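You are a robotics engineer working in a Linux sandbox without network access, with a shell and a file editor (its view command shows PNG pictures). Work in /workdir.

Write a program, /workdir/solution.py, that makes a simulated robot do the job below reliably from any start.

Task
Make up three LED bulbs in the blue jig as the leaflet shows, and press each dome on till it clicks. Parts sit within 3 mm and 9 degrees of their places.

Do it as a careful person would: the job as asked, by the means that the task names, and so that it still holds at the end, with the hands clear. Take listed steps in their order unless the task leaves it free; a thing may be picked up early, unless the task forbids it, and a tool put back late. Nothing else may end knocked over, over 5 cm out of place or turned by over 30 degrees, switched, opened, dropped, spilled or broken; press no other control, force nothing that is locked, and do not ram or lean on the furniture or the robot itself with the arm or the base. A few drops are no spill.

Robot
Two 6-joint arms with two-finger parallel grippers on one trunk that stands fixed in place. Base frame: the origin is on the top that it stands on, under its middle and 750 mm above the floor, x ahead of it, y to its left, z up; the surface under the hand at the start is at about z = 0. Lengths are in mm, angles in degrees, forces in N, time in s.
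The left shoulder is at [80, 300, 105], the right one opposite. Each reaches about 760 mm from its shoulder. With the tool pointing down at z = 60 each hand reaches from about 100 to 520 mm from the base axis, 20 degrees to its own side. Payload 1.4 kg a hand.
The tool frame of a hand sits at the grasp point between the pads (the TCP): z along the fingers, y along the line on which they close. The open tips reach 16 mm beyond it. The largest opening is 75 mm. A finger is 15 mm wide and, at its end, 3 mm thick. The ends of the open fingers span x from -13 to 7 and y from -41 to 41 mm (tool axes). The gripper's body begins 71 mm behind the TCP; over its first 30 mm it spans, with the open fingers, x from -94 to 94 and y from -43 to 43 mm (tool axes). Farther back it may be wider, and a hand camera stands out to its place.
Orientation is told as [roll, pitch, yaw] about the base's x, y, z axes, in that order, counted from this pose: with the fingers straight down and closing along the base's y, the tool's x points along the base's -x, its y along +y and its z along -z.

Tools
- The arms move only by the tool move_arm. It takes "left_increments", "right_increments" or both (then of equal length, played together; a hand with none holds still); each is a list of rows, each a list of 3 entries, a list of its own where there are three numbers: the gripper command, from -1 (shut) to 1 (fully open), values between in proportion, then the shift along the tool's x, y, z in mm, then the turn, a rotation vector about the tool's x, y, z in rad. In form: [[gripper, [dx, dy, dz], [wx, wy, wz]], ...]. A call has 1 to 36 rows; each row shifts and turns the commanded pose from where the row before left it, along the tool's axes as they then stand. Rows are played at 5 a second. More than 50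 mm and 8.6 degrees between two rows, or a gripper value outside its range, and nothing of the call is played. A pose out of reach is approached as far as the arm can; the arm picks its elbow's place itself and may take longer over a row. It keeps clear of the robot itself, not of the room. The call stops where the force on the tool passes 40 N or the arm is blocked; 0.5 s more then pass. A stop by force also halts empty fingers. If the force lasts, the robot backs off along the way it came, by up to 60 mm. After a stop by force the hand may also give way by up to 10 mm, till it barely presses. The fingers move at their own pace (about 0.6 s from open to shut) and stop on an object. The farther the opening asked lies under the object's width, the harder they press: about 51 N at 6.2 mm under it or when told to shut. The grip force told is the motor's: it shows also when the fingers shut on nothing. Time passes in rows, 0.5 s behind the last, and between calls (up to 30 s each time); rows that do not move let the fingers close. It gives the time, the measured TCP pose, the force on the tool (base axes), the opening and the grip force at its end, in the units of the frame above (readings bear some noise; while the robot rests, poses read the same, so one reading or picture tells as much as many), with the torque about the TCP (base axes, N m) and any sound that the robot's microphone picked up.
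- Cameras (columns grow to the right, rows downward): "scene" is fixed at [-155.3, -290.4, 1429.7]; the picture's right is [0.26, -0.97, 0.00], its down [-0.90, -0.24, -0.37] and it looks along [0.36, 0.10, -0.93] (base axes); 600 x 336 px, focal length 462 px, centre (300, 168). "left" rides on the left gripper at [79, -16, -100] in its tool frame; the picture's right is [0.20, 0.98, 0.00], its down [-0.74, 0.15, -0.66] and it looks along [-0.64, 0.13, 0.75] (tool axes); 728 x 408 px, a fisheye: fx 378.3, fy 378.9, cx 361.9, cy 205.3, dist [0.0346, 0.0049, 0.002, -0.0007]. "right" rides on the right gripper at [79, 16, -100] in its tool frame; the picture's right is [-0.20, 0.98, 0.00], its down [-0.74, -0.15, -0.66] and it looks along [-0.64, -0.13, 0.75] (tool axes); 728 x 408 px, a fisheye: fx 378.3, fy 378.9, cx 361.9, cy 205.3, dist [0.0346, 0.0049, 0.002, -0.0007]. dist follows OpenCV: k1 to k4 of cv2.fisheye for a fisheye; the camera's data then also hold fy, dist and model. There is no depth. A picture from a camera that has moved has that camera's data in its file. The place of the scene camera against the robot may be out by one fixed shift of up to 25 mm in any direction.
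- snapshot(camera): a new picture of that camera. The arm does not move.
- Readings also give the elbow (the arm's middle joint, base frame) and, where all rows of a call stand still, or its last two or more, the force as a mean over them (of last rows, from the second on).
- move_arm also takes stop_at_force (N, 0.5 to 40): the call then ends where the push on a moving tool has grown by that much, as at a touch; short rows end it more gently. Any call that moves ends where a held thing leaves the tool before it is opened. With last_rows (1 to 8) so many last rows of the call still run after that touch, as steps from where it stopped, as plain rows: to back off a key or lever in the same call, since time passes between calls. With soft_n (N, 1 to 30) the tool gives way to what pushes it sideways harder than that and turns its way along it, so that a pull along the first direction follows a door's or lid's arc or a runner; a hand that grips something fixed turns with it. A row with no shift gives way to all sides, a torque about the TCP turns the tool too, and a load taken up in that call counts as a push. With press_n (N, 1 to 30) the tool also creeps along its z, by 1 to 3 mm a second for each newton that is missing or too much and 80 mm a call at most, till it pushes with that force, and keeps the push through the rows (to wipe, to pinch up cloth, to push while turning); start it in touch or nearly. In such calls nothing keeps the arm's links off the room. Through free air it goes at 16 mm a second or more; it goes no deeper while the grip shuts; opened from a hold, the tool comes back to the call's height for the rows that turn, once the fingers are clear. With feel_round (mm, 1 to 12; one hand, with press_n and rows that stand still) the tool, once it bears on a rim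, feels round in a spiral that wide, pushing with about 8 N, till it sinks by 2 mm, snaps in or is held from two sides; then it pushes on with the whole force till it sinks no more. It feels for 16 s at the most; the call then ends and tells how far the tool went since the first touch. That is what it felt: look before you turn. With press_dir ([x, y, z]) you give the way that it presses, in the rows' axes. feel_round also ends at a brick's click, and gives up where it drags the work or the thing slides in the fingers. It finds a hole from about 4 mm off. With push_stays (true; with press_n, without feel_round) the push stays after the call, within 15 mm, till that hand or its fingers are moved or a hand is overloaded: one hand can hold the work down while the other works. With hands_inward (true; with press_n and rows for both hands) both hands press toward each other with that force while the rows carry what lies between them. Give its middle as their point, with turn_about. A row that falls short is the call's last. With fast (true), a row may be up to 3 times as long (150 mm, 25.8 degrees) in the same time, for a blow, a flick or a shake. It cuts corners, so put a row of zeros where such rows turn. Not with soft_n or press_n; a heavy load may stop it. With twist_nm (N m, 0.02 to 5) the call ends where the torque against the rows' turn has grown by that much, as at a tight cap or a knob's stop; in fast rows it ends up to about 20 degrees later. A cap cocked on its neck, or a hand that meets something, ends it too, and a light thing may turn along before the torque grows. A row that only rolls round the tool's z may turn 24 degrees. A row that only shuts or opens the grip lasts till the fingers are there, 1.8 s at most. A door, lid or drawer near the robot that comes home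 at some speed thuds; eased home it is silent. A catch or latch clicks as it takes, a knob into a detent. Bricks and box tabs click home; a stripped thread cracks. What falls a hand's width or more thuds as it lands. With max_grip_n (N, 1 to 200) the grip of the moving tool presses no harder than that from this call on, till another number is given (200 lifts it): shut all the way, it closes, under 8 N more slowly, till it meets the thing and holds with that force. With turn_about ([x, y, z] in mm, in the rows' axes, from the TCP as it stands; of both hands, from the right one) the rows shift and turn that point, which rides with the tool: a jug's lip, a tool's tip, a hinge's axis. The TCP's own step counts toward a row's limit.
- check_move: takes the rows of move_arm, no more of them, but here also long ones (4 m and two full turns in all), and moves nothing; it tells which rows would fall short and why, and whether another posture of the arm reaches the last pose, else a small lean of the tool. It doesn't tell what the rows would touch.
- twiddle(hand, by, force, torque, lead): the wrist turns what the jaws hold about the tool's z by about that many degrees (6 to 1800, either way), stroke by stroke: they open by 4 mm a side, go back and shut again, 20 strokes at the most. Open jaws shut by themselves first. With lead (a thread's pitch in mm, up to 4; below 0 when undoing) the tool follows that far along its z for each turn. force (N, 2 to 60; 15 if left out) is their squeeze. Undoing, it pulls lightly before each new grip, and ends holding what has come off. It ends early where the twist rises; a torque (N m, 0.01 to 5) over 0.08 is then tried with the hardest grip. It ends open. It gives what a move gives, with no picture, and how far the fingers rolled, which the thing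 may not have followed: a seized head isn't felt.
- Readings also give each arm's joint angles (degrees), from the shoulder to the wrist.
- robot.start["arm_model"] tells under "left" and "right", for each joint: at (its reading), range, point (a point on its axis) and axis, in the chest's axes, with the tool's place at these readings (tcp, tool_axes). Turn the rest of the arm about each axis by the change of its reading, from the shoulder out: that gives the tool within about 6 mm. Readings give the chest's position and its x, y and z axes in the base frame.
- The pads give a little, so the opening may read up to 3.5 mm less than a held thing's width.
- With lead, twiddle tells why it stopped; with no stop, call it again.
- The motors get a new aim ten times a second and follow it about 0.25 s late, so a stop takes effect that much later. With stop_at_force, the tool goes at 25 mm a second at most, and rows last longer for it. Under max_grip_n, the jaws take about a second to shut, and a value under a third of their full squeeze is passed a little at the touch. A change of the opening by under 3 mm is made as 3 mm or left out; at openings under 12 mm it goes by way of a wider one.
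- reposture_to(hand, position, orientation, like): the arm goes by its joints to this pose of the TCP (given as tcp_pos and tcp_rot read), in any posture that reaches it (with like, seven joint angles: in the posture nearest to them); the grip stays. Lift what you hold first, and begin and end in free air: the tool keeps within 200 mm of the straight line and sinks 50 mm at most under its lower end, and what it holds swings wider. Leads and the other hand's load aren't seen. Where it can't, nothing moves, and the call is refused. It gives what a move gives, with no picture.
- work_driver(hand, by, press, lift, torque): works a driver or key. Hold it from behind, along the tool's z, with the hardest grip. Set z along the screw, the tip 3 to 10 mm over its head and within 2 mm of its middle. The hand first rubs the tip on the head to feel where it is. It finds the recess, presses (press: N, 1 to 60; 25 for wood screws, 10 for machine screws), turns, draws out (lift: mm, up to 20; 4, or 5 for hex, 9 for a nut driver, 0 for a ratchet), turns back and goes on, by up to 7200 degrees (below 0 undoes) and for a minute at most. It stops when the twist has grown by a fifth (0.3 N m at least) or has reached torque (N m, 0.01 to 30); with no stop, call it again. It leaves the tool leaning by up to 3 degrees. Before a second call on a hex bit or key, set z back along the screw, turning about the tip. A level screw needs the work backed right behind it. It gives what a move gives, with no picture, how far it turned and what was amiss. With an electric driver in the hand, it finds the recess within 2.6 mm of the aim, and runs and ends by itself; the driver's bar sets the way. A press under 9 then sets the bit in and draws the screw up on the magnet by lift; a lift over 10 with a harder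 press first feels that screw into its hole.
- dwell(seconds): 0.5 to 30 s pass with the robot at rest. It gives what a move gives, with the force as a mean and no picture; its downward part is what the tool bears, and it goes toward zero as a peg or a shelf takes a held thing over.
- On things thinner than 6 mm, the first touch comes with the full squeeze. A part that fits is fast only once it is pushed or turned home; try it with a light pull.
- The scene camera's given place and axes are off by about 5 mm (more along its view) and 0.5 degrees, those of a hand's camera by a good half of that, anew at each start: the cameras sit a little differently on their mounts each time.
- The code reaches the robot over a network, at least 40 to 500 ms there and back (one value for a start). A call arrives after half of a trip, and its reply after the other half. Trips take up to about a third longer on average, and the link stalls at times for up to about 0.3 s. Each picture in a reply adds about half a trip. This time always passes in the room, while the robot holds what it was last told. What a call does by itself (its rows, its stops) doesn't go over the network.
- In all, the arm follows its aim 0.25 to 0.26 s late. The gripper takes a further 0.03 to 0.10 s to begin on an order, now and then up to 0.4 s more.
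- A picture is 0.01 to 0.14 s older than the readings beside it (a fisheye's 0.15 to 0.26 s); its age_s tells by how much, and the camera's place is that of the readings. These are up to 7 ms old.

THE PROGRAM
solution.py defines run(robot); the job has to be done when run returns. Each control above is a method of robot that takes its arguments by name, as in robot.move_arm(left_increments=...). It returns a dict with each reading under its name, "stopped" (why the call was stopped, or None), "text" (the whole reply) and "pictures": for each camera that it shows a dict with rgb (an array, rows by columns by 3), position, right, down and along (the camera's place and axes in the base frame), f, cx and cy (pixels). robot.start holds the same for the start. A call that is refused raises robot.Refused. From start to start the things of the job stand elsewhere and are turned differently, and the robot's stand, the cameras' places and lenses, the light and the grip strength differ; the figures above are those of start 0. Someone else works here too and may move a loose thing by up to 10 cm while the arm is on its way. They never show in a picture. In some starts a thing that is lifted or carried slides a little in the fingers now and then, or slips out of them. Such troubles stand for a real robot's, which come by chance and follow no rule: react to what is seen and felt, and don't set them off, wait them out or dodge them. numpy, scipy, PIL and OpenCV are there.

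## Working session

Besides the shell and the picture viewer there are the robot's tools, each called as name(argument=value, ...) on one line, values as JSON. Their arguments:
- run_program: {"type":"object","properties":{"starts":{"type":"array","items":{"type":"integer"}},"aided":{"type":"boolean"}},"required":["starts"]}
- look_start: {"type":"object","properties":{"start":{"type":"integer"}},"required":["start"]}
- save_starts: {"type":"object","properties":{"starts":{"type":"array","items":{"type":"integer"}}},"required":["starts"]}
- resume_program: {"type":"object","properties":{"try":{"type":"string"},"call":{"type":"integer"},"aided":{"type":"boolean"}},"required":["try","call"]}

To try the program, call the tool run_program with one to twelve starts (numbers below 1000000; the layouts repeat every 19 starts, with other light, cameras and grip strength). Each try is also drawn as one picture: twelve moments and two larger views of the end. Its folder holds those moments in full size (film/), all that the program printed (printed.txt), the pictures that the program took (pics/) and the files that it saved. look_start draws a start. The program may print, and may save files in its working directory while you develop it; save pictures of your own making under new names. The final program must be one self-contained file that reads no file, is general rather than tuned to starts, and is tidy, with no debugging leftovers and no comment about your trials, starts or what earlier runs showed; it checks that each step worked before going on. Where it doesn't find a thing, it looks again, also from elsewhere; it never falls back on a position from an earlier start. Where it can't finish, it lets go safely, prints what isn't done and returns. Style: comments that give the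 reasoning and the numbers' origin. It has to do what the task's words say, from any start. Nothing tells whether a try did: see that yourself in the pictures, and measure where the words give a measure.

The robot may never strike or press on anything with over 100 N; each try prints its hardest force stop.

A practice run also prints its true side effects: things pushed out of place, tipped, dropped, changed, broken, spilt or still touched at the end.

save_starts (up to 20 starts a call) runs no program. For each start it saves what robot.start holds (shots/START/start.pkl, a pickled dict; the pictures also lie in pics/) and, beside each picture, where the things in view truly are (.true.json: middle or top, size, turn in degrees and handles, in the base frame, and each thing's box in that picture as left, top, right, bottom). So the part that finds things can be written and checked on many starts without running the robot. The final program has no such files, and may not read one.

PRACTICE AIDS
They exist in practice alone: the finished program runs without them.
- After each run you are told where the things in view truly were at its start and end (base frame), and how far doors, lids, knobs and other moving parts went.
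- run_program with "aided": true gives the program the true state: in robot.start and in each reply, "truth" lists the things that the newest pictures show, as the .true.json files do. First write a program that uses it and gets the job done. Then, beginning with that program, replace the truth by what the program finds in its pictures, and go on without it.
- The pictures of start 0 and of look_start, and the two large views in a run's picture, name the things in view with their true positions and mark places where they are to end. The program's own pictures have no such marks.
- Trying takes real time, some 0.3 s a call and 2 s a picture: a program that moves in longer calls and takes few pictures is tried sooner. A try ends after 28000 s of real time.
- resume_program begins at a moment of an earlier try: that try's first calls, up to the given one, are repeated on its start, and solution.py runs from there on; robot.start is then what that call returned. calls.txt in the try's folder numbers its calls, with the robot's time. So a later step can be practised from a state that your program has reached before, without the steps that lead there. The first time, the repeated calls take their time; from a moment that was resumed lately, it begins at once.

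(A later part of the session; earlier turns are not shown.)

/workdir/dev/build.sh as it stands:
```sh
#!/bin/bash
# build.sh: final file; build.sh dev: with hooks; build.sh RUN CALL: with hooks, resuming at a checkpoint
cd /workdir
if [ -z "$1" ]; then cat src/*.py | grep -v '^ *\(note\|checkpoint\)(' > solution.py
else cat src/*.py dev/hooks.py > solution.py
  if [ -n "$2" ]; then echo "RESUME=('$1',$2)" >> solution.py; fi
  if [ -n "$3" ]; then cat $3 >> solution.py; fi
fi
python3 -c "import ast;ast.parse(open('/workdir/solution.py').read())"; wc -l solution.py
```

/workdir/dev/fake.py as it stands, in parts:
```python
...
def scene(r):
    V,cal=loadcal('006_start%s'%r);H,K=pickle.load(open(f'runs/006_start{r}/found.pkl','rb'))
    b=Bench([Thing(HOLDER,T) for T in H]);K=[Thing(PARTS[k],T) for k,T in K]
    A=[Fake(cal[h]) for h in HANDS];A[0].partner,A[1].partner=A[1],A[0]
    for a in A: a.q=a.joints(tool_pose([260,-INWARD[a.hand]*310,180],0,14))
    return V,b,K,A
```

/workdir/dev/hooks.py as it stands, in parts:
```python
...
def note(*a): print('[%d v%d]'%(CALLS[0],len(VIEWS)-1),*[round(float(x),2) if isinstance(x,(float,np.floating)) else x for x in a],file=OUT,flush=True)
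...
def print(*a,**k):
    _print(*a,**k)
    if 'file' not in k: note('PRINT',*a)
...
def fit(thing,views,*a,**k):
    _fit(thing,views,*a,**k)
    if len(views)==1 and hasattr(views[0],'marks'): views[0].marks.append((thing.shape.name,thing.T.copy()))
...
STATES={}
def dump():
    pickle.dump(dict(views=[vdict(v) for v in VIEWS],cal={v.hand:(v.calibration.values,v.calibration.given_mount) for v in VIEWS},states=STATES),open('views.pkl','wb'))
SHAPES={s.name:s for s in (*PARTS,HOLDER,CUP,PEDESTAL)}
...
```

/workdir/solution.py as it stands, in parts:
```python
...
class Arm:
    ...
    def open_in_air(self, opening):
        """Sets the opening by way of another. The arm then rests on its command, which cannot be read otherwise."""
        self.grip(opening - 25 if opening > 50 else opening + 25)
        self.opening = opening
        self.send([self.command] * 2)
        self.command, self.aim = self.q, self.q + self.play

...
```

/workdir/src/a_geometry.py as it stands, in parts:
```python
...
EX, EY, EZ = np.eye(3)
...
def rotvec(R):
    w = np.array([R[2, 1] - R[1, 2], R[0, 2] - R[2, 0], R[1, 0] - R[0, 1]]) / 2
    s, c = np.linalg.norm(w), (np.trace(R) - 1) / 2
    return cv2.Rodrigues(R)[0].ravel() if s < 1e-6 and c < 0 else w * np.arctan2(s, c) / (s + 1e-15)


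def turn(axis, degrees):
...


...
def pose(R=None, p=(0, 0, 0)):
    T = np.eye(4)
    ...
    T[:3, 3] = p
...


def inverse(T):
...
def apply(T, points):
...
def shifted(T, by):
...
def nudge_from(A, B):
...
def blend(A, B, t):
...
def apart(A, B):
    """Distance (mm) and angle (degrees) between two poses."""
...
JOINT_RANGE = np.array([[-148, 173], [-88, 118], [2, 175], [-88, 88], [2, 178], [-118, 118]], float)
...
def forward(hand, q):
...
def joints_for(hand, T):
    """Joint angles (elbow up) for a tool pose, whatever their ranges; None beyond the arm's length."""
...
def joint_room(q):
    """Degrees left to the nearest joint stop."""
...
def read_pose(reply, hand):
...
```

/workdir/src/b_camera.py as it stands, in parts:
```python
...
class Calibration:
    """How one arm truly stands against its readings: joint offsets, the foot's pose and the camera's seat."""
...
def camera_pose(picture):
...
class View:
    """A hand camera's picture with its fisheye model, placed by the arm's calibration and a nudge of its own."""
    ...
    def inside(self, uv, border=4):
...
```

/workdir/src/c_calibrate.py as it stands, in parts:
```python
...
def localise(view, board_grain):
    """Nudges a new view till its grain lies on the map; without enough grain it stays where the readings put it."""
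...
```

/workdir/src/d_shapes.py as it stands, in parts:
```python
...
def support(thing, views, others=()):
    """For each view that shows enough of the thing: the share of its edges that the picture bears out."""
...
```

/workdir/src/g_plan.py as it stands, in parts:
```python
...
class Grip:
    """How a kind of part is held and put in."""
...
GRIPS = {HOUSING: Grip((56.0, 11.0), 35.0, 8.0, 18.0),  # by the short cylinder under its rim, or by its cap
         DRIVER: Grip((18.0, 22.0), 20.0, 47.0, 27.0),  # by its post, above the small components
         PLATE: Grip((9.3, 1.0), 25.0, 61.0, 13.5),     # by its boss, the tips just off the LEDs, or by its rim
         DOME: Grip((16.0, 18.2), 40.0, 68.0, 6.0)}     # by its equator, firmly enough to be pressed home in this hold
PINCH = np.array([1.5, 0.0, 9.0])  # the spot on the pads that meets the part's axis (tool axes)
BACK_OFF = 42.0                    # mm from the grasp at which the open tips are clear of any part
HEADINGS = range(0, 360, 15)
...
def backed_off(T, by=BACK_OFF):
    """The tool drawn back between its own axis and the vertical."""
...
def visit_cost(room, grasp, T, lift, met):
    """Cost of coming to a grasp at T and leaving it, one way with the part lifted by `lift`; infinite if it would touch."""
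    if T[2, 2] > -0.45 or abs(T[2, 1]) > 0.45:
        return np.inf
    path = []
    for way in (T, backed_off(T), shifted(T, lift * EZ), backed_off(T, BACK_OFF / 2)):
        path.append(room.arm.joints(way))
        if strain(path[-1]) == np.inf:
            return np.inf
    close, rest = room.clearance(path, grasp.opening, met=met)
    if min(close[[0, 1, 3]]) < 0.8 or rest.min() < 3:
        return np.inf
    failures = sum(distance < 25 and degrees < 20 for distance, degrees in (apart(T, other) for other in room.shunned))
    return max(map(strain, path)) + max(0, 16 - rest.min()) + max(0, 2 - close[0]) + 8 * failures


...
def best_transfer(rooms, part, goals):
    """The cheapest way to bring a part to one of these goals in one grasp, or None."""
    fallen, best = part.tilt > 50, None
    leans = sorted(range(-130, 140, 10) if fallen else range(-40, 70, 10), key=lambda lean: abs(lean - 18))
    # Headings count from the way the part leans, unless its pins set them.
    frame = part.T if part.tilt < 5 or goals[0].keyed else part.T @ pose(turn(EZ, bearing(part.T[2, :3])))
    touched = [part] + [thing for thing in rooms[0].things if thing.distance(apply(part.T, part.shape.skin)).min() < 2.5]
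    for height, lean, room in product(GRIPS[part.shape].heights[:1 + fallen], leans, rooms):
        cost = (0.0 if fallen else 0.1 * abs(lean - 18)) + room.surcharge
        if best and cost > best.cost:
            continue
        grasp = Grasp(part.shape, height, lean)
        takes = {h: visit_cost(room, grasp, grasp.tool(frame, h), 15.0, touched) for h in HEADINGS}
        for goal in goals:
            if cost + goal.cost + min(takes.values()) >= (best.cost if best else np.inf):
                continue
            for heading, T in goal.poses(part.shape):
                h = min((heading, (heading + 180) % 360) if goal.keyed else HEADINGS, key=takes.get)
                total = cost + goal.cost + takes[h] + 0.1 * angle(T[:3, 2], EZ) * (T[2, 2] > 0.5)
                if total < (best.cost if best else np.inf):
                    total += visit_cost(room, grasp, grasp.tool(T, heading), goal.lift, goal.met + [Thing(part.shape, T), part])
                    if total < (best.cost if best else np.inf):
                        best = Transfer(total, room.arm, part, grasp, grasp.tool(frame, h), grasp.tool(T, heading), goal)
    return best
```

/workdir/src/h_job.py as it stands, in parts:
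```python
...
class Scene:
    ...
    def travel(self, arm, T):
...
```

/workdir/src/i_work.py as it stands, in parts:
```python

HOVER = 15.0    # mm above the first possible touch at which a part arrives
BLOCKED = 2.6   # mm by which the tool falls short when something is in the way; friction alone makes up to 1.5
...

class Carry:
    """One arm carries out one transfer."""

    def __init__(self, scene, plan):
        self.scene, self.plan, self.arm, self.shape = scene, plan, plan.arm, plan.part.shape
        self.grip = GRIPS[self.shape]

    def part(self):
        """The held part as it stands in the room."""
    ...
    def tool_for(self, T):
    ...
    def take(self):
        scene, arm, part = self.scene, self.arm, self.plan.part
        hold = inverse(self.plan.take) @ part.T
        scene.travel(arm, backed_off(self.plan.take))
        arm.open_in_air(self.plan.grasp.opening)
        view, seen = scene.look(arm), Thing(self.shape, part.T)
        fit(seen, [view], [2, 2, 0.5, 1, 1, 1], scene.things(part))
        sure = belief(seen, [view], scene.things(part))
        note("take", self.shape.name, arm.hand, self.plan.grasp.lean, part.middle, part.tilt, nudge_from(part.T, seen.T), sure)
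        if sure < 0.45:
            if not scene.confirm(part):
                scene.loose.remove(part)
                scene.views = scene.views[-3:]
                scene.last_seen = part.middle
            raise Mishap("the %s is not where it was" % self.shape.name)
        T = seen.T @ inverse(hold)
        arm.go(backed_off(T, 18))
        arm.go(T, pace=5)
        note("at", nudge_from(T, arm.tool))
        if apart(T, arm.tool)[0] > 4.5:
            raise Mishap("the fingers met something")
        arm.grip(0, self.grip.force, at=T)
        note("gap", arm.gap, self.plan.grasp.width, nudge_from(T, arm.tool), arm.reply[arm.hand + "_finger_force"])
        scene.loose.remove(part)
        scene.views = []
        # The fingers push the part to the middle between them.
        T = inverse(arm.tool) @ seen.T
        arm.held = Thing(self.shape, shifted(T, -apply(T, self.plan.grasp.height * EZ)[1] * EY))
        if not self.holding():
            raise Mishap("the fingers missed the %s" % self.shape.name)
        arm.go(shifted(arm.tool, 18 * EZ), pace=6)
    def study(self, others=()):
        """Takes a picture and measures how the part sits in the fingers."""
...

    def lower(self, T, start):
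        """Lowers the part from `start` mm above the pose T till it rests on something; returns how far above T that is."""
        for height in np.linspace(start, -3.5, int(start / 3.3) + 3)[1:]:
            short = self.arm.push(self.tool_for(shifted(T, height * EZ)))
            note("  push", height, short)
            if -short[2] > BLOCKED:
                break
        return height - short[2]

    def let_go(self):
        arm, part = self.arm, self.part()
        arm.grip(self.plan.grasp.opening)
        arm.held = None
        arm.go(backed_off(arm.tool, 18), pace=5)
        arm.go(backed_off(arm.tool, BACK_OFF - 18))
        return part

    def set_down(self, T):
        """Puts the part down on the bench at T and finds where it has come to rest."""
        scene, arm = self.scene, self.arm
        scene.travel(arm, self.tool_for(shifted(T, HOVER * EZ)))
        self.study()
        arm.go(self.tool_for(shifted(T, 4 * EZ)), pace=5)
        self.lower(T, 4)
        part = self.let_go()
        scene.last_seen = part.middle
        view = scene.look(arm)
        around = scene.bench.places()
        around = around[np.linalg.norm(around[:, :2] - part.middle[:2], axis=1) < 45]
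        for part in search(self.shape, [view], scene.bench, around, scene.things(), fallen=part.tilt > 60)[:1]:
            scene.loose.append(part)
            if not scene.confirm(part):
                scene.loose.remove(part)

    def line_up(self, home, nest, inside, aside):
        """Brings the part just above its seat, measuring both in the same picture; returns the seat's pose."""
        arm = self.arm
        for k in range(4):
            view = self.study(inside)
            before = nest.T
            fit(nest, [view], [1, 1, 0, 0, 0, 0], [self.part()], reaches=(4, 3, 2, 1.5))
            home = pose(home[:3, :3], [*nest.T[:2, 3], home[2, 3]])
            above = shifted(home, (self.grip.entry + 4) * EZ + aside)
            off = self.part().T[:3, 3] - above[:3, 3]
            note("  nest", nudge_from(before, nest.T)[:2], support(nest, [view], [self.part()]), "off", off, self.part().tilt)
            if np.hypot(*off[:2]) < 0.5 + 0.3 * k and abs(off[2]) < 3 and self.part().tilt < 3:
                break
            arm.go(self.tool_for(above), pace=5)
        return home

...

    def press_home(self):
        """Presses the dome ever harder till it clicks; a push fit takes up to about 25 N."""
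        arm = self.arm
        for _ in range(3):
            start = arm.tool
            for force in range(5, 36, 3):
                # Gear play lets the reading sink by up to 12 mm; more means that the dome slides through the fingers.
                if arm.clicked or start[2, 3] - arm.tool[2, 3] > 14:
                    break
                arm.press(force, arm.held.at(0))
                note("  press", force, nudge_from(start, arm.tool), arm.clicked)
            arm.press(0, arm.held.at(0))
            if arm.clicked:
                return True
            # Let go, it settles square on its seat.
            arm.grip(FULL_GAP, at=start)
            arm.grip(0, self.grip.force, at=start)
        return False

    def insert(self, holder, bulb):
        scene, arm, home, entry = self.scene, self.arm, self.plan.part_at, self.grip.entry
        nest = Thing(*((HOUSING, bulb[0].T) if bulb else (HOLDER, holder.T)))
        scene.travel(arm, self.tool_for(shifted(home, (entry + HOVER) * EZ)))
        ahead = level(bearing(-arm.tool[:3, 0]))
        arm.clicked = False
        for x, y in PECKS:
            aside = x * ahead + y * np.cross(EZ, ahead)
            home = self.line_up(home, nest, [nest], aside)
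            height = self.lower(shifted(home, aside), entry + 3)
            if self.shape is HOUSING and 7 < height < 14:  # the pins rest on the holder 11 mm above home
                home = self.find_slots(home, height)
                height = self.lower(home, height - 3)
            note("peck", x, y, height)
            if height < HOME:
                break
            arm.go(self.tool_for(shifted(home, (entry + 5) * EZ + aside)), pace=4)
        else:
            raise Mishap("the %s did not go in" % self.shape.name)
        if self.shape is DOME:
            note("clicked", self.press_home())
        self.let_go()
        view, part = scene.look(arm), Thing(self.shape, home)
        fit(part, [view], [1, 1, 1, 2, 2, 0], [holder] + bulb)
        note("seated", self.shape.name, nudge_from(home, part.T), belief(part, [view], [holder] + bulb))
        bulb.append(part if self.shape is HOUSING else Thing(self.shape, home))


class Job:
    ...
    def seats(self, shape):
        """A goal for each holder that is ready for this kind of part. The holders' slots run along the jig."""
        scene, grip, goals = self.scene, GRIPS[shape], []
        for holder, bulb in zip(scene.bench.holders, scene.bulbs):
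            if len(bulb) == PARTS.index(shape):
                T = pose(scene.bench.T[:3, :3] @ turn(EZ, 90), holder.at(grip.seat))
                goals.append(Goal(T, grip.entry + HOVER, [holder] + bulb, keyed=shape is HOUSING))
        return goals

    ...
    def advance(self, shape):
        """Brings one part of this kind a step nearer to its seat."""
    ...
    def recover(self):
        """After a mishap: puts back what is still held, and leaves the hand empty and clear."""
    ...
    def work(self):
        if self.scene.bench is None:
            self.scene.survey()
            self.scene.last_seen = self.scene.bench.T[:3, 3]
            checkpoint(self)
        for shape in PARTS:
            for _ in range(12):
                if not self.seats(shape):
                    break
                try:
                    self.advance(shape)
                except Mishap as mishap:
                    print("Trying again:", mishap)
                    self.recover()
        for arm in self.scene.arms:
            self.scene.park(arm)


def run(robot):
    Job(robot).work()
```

```bash
cd /workdir
cat > src/f_arm.py <<'EOF'


# ------------------------------------------------------------------ motion
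# The joints stick and then slip: the shoulder and the wrist by up to 0.9 degrees at once, the base and the elbow by
# far less. The shoulder moves the fingers almost straight up and down, so fine work is done with the wrist left
# stuck where it is.

FRICTION_LAG = np.array([0.2, 0.55, 0.48, 0.4, 0.35, 0.35])  # degrees by which a moving joint trails its command
GEAR_PLAY = np.array([0.15, 0.02, 0.03, 0.04, 0.04, 0.04])   # degrees by which a link trails its motor
STIFFNESS = np.array([80.0, 80, 80, 10, 10, 10])             # N m per rad, from pressing the shut fingers on the board
FULL_GAP = 75.0
PINCH = np.array([1.5, 0.0, 9.0])  # the spot on the pads that meets a part's axis (tool axes)


class Mishap(Exception):
    """A step did not go as planned; the job looks again and tries anew."""


class Arm:
    """Moves one arm in true coordinates: calibration, friction and gear play are allowed for here."""

    def __init__(self, robot, hand):
        self.robot, self.hand = robot, hand
        self.calibration, self.correction = Calibration(hand, robot.start), pose()
        # A command has to lie `bias` off a joint's reading to leave it at ease, and `lag` further to move it.
        self.bias, self.lag, self.lead, self.play = np.zeros(6), FRICTION_LAG.copy(), np.zeros(6), np.zeros(6)
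        self.q = self.aim = self.command = joints_for(hand, read_pose(robot.start, hand))
        self.opening, self.held, self.partner, self.clicked = FULL_GAP, None, None, False
        self.take(robot.start)

    def take(self, reply):
        q = joints_for(self.hand, read_pose(reply, self.hand))
        q = self.q if q is None else q
        self.play = np.clip(self.play - (q - self.q), -GEAR_PLAY, GEAR_PLAY)
        self.q, self.reply, self.gap = q, reply, reply[self.hand + "_finger_gap"]
        self.listen(reply)

    def listen(self, reply):
        self.clicked |= any(word in str(reply.get("heard", "")) for word in ("snap", "click"))

    def tool_at(self, q):
        return self.correction @ self.calibration.tool(q)

    @property
    def tool(self):
        return self.tool_at(self.q + self.play)

    def slopes(self, q, point):
        """How a point that rides on the tool moves with each joint, in mm per degree."""
        return np.array([apply(self.tool_at(q + 0.01 * e), point) - apply(self.tool_at(q), point) for e in np.eye(6)]).T / 0.01

    def with_wrist(self, q, point, target):
        """Joint angles that bring a point on the tool to the target, with the wrist as in q."""
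        for _ in range(4):
            step = np.linalg.solve(self.slopes(q, point)[:, :3], target - apply(self.tool_at(q), point))
            q = q + np.r_[np.clip(step, -8, 8), 0, 0, 0]
        if joint_room(q) < -1 or np.linalg.norm(target - apply(self.tool_at(q), point)) > 1:
            raise Mishap("out of reach")
        return q

    def joints(self, T):
        """Joint angles for a pose; if the wrist would come to its stops, the fingertips still get there."""
        q = self.calibration.joints(inverse(self.correction) @ T)
        if joint_room(q) >= 1:
            return q
        q = np.clip(self.aim if q is None else q, JOINT_RANGE[:, 0] + 1, JOINT_RANGE[:, 1] - 1)
        return self.with_wrist(q, PINCH, apply(T, PINCH))

    def send(self, commands, **options):
        """Plays commanded joint angles, one a row."""
        rows, at = [], forward(self.hand, self.command)
        commands = np.clip(commands, JOINT_RANGE[:, 0], JOINT_RANGE[:, 1])
        for q in commands:
            goal = forward(self.hand, q)
            distance, degrees = apart(at, goal)
            parts = int(max(distance / 48, degrees / 8.3)) + 1
            for T in [blend(at, goal, k / parts) for k in range(1, parts + 1)]:
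                step, at = inverse(at) @ T, T
                rows.append([2 * self.opening / FULL_GAP - 1, step[:3, 3].tolist(), rotvec(step[:3, :3]).tolist()])
        for first in range(0, len(rows), 36):
            try:
                self.take(self.robot.move_arm(**{self.hand + "_increments": rows[first:first + 36]}, **options))
                trouble = self.reply["stopped"] or next((key for key in self.reply if "out of reach" in key), None)
            except self.robot.Refused as refusal:
                trouble = str(refusal)
            if trouble:  # the robot then takes the measured pose for its command
                self.command, self.aim, self.lead, self.bias = self.q, self.q + self.play, np.zeros(6), np.zeros(6)
                raise Mishap(trouble)
        self.command = commands[-1]

    def follow(self, path, touching=False):
        """Moves through joint angles, with each command led by what friction will hold it back."""
        commands, play, before = [], self.play, self.q
        low, high = np.minimum(self.lead, -self.lag), np.maximum(self.lead, self.lag)
        for q in path:
            self.lead = np.clip(self.lead + 6 * (q - self.aim), low, high)
            play, self.aim = np.clip(play - 3 * (q - self.aim), -GEAR_PLAY, GEAR_PLAY), q
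            commands.append(q - play + self.bias + self.lead)
        self.send(commands + commands[-1:])
        if not touching:
            # A joint that has come a good way in free air shows how far it trails.
            sliding = np.sign(self.lead) * (abs(self.lead) >= self.lag) * (abs(self.q - before) > 1)
            surprise = np.clip(self.command - self.q - self.bias - sliding * self.lag, -0.5, 0.5) * abs(sliding)
            self.bias, self.lag = self.bias + 0.3 * surprise, self.lag + 0.05 * sliding * surprise
            self.aim, self.lead = self.q + self.play, np.clip(self.command - self.q - self.bias, -2.5 * self.lag, 2.5 * self.lag)
            LOG.append((self.hand, self.q - before, self.command - self.q, self.bias, self.lag, self.q))

    def glide(self, goal, pace=6.0, touching=False):
        """By even turns of the joints to these angles, about `pace` mm a row."""
        distance, degrees = apart(self.tool_at(self.aim), self.tool_at(goal))
        self.follow(np.linspace(self.aim, goal, int(max(distance, 3 * degrees) / pace) + 2)[1:], touching)

    def go(self, T, pace=12.0):
        """Straight to T."""
        start = self.tool_at(self.aim)
        distance, degrees = apart(start, T)
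        count = int(max(distance, 5 * degrees) / pace) + 1
        self.follow([self.joints(blend(start, T, k / count)) for k in range(1, count + 1)])

    def poise(self, T, point, target):
        """Sets the wrist as it has to be at T while a point on the tool goes to the target."""
        self.glide(self.with_wrist(self.joints(T), point, target))

    def inch(self, point, target, within, hover=0.0, tries=7):
        """Brings a point on the tool to the target, to `within` mm sideways and in height, with the wrist still.

        With `hover` it stays that much higher, so that the shoulder alone will bring it down on the target."""
        for _ in range(tries):
            here = self.q + self.play
            goal, slopes = self.with_wrist(here, point, target), self.slopes(here, point)
            goal[1] += hover / slopes[2, 1]
            # Each joint is left alone as long as what it is there for is good enough: sideways, height, reach.
            off = abs(goal - here)[:3] * [np.linalg.norm(slopes[:, 0]), -slopes[2, 1], np.linalg.norm(slopes[:2, 2])]
            wrong = np.r_[off > [within[0], within[1], within[0]], False, False, False]
            note("    inch", (goal - here)[:3], off, self.lead[:3], self.bias[:3])
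            if not wrong.any():
                break
            self.aim, self.lead = here, self.lead * np.where(wrong, 1, [0.5, 0.5, 0.5, 0, 0, 0])
            self.glide(np.where(wrong, goal, here), pace=4)
        self.lead[3:] = 0

    def push(self, point, target):
        """Aims a point on the tool at a target where something may be in the way; returns how far it stays short."""
        self.glide(self.with_wrist(self.aim, point, target), pace=3, touching=True)
        return apply(self.tool, point) - target

    def press(self, force, point):
        """Presses straight down at a point on the tool: each joint is led by what its share of the load bends it."""
        levers = -np.degrees(self.slopes(self.q, point)[2]) / 1000
        self.send(np.linspace(self.command, self.q + self.bias + np.degrees(force * levers / STIFFNESS), 4)[[1, 2, 3, 3]])
        self.aim, self.lead = self.q + self.play, np.zeros(6)

    def swing(self, stations, pace=35.0):
        """Through these joint angles by even turns of all joints, starting and ending gently."""
        self.correction = pose()
        stations = np.array([self.aim] + list(stations))
        poses = [forward(self.hand, q) for q in stations]
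        lengths = [max(apart(A, B)[0], 5 * apart(A, B)[1], 5 * abs(b - a).max(), 1e-3)
                   for A, B, a, b in zip(poses, poses[1:], stations, stations[1:])]
        along = np.r_[0, np.cumsum(lengths)]
        speeds = np.r_[0.3, 0.7, np.ones(int(along[-1] / pace)), 0.7, 0.3]
        self.follow(np.array([np.interp(np.cumsum(speeds) / speeds.sum() * along[-1], along, q) for q in stations.T]).T)

    def grip(self, opening, force=200.0):
        """Opens or shuts. Moving fingers shake loose a joint that is about to slip, so all are first put at ease."""
        self.send([self.q + self.bias])
        self.opening = opening
        self.send([self.command] * 2, max_grip_n=force)
        self.aim, self.lead = self.q + self.play, self.command - self.q - self.bias

    def look(self, board_grain=None):
        reply = self.robot.snapshot(camera=self.hand)
        picture = reply["pictures"][self.hand]
        self.listen(reply)
        # The camera's given place is a second reading of the joints, with noise of its own.
        again = joints_for(self.hand, camera_pose(picture) @ inverse(self.calibration.given_mount))
        view = View(picture, self.calibration, (self.q if again is None else (self.q + again) / 2) + self.play, self.gap)
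        if board_grain is not None:
            localise(view, board_grain)
            self.correction = view.T @ inverse(self.calibration.tool(self.q + self.play) @ self.calibration.mount)
        return view
EOF
python3 - <<'EOF'
p='/workdir/src/g_plan.py';s=open(p).read()
s=s.replace("PINCH = np.array([1.5, 0.0, 9.0])  # the spot on the pads that meets the part's axis (tool axes)\nBACK_OFF = 42.0                    #","BACK_OFF = 42.0  #")
s=s.replace("path.append(room.arm.joints(way))","path.append(room.arm.calibration.joints(way))")
s=s.replace("Grip((18.0, 22.0), 20.0, 47.0, 27.0)","Grip((18.0, 22.0), 20.0, 48.0, 26.0)").replace("25.0, 61.0, 13.5)","25.0, 61.0, 14.3)")
s=s.replace('''    leans = sorted(range(-130, 140, 10) if fallen else range(-40, 70, 10), key=lambda lean: abs(lean - 18))
''','''    # At a lean of 10 to 15 degrees the fingertips are right under the wrist, so a push does not make them skid.
    # Beyond 30 the seat is also out of the camera's sight.
    leans = range(-130, 140, 10) if fallen else range(-10, 40, 10) if goals[0].met else range(-40, 70, 10)
    leans = sorted(leans, key=lambda lean: abs(lean - 16))
''').replace("0.1 * abs(lean - 18)","0.15 * abs(lean - 16)")
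open(p,'w').write(s)

p='/workdir/src/i_work.py';s=open(p).read()
a=s.index("HOVER = 15.0");b=s.index("class Carry")
s=s[:a]+'''ARRIVAL = 15.0  # mm above the first possible touch at which a part arrives
HOVER = 5.0     # and at which it is lined up: the shoulder may slip by 3.5 mm
BLOCKED = 3.8   # mm by which the tool falls short when something is in the way; friction alone makes up to 3
HOME = 2.8      # mm within which a part counts as down on its seat
ORIGIN = np.zeros(3)
# Where to aim after a part has met a rim, ahead and sideways in mm. The narrowest fit has 0.5 mm of play, and the
# pictures are least sure of what lies ahead.
PECKS = [(0, 0), (0, 0), (0.8, 0), (-0.8, 0), (0, 0.8), (0, -0.8), (1.6, 0), (-1.6, 0), (1, 1), (-1, -1), (1, -1), (-1, 1), (2.5, 0), (-2.5, 0)]


'''+s[b:]
s=s.replace("arm.open_in_air(self.plan.grasp.opening)","arm.grip(self.plan.grasp.opening)")
s=s.replace('''        arm.go(backed_off(T, 18))
        arm.go(T, pace=5)
        note("at", nudge_from(T, arm.tool))
        if apart(T, arm.tool)[0] > 4.5:
            raise Mishap("the fingers met something")
        arm.grip(0, self.grip.force, at=T)
''','''        arm.poise(T, PINCH, apply(backed_off(T, 16), PINCH))
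        arm.inch(PINCH, apply(T, PINCH), (1.0, 1.2), tries=6)
        note("at", nudge_from(T, arm.tool))
        if np.linalg.norm(apply(arm.tool, PINCH) - apply(T, PINCH)) > 4.5:
            raise Mishap("the fingers met something")
        arm.grip(0, self.grip.force)
''')
a=s.index("    def lower(self");b=s.index("    def let_go")
s=s[:a]+'''    def lower(self, seat, start):
        """Lowers the part from `start` mm above its seat till it rests on something; returns how far above the seat that is."""
        for height in np.linspace(start, -4, int(start / 4) + 3)[1:]:
            short = self.arm.push(self.arm.held.at(0), seat + height * EZ)
            note("  push", height, short)
            if short[2] > BLOCKED:
                break
        return height + short[2]

'''+s[b:]
s=s.replace('''        scene.travel(arm, self.tool_for(shifted(T, HOVER * EZ)))
        self.study()
        arm.go(self.tool_for(shifted(T, 4 * EZ)), pace=5)
        self.lower(T, 4)
''','''        scene.travel(arm, self.tool_for(shifted(T, ARRIVAL * EZ)))
        self.study()
        arm.poise(self.tool_for(T), arm.held.at(0), T[:3, 3] + 8 * EZ)
        arm.inch(arm.held.at(0), T[:3, 3], (2.0, 1.2), tries=3)
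''')
a=s.index("    def line_up(self");b=s.index("    def press_home")
s=s[:a]+'''    def line_up(self, home, nest, aside):
        """Brings the part just above its seat, measuring both in the same picture; returns the seat's pose."""
        arm, entry = self.arm, self.grip.entry
        for k in range(4):
            view = self.study([nest])
            before = nest.T
            fit(nest, [view], [1, 1, 0, 0, 0, 0], [self.part()], reaches=(4, 3, 2, 1.5))
            home = pose(home[:3, :3], [*nest.T[:2, 3], home[2, 3]])
            foot, mouth = arm.held.at(0), home[:3, 3] + entry * EZ + aside
            # With the wrist still, the part tilts by 0.2 degrees for each mm that it sinks; it is to be upright well inside.
            upright = self.tool_for(shifted(home, 0.3 * entry * EZ))
            askew = apart(arm.tool_at(arm.with_wrist(arm.aim, foot, apply(upright, foot))), upright)[1]
            off = self.part().at(0) - mouth
            note("  nest", nudge_from(before, nest.T)[:2], np.array(support(nest, [view], [self.part()])), "off", off, askew)
            if askew > 1.8:
                arm.poise(upright, foot, mouth + (HOVER + 3) * EZ)
            command = arm.command
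            arm.inch(foot, mouth, (0.3 + 0.1 * k, 2.2), hover=HOVER)
            if askew <= 1.8 and k > 0 and np.linalg.norm(self.part().at(0) - mouth - off) < 1.2:
                break
        return home

    def find_slots(self, home, height):
        """Twists a housing that stands on its pins to and fro till they drop into the holder's slots; returns the pose that fits."""
        arm = self.arm
        for degrees in [*range(6, 31, 6), *range(18, -31, -6)]:
            twisted = home @ pose(turn(EZ, degrees))
            arm.glide(arm.joints(self.tool_for(shifted(twisted, (height - 4.5) * EZ))), touching=True)
            note("  twist", degrees, self.part().at(0) - home[:3, 3])
            if self.part().at(0)[2] < home[2, 3] + height - 2.5:
                return twisted
        raise Mishap("the housing's pins did not find the slots")

'''+s[b:]
s=s.replace('''            arm.grip(FULL_GAP, at=start)
            arm.grip(0, self.grip.force, at=start)
''','''            arm.grip(FULL_GAP)
            arm.inch(PINCH, apply(start, PINCH), (1.0, 1.5))
            arm.grip(0, self.grip.force)
''')
s=s.replace("(entry + HOVER) * EZ)))\n        ahead","(entry + ARRIVAL) * EZ)))\n        ahead")
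s=s.replace('''            home = self.line_up(home, nest, [nest], aside)
            height = self.lower(shifted(home, aside), entry + 3)
''','''            home = self.line_up(home, nest, aside)
            height = self.lower(home[:3, 3] + aside, entry)
''').replace("height = self.lower(home, height - 3)","height = self.lower(home[:3, 3], height - 4)")
s=s.replace('''            arm.go(self.tool_for(shifted(home, (entry + 5) * EZ + aside)), pace=4)
''','''            arm.glide(arm.with_wrist(arm.aim, arm.held.at(0), home[:3, 3] + (entry + HOVER) * EZ + aside), pace=4)
''')
s=s.replace("grip.entry + HOVER, [holder]","grip.entry + ARRIVAL, [holder]")
s=s.replace('''                try:
                    self.advance(shape)
                except Mishap as mishap:
                    print("Trying again:", mishap)
                    self.recover()
''','''                try:
                    self.recover()
                    self.advance(shape)
                except Mishap as mishap:
                    print("Trying again:", mishap)
''')
open(p,'w').write(s)
p='/workdir/dev/hooks.py';s=open(p).read()
s=s.replace("states=STATES)","states=STATES,log=LOG)")
open(p,'w').write(s)
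EOF
dev/build.sh dev
```

```text
1831 solution.py
```

run_program(starts=[0], aided=true)

```text
start 0: the program ran to its end; ended at 1157 s after 917 calls; force stops 0; side effects: none; picture: runs/025_start0/film.png
truly, at the start (base frame, mm): bulb housing middle [219.0, 10.0, 45.0], turned -36.0 degrees; green driver board middle [485.0, 31.0, 26.0], turned -47.0 degrees; yellow-dotted lamp plate middle [304.0, -400.0, 26.0], turned -90.0 degrees; bulb housing middle [484.0, 147.0, 45.0], turned 123.0 degrees; green driver board middle [244.0, -104.0, 26.0], turned -107.0 degrees; yellow-dotted lamp plate middle [304.0, -475.0, 26.0], turned -90.0 degrees; bulb housing middle [405.0, 246.0, 45.0], turned 159.0 degrees; green driver board middle [229.0, 237.0, 26.0], turned 66.0 degrees; yellow-dotted lamp plate middle [304.0, -550.0, 26.0], turned -90.0 degrees; opal dome middle [430.0, -220.0, 35.0], turned -148.0 degrees; opal dome middle [436.0, -542.0, 35.0], turned 166.0 degrees; opal dome middle [366.0, -629.0, 35.0], turned 64.0 degrees; bulb job board middle [359.0, -190.0, 19.0], turned -90.0 degrees; blue bulb jig middle [314.0, -190.0, 35.0], turned -90.0 degrees; bulb leaflet middle [626.0, -209.0, 133.0], turned -90.0 degrees
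truly, at the end (base frame, mm): bulb housing middle [314.0, -285.0, 73.0], turned -90.0 degrees; green driver board middle [315.0, -190.0, 94.0], turned -48.0 degrees; yellow-dotted lamp plate middle [314.0, -190.0, 99.0], turned -38.0 degrees; bulb housing middle [314.0, -190.0, 73.0], turned 90.0 degrees; green driver board middle [314.0, -286.0, 94.0], turned -124.0 degrees; yellow-dotted lamp plate middle [314.0, -94.0, 99.0], turned 0.0 degrees; bulb housing middle [314.0, -95.0, 73.0], turned 90.0 degrees; green driver board middle [314.0, -94.0, 94.0], turned 61.0 degrees; yellow-dotted lamp plate middle [314.0, -285.0, 99.0], turned -46.0 degrees; opal dome middle [314.0, -190.0, 123.0], turned -60.0 degrees; opal dome middle [314.0, -95.0, 123.0], turned -107.0 degrees; opal dome middle [314.0, -285.0, 123.0], turned 123.0 degrees; blue bulb jig middle [314.0, -190.0, 35.0], turned -90.0 degrees; bulb job board middle [359.0, -190.0, 19.0], turned -90.0 degrees; bulb leaflet middle [626.0, -209.0, 133.0], turned -90.0 degrees
Trying again: the housing's pins did not find the slots
Trying again: the driver board did not go in
Trying again: no free way
Trying again: no free way
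Trying again: no free way
Trying again: no free way
```

```bash
cd /workdir; ls; wc -l src/*
```

```text
dev
pics
runs
shots
solution.py
src
start0
v
  174 src/a_geometry.py
  170 src/b_camera.py
  183 src/c_calibrate.py
  185 src/d_shapes.py
  219 src/e_find.py
  181 src/f_arm.py
  203 src/g_plan.py
  144 src/h_job.py
  305 src/i_work.py
 1764 total
```

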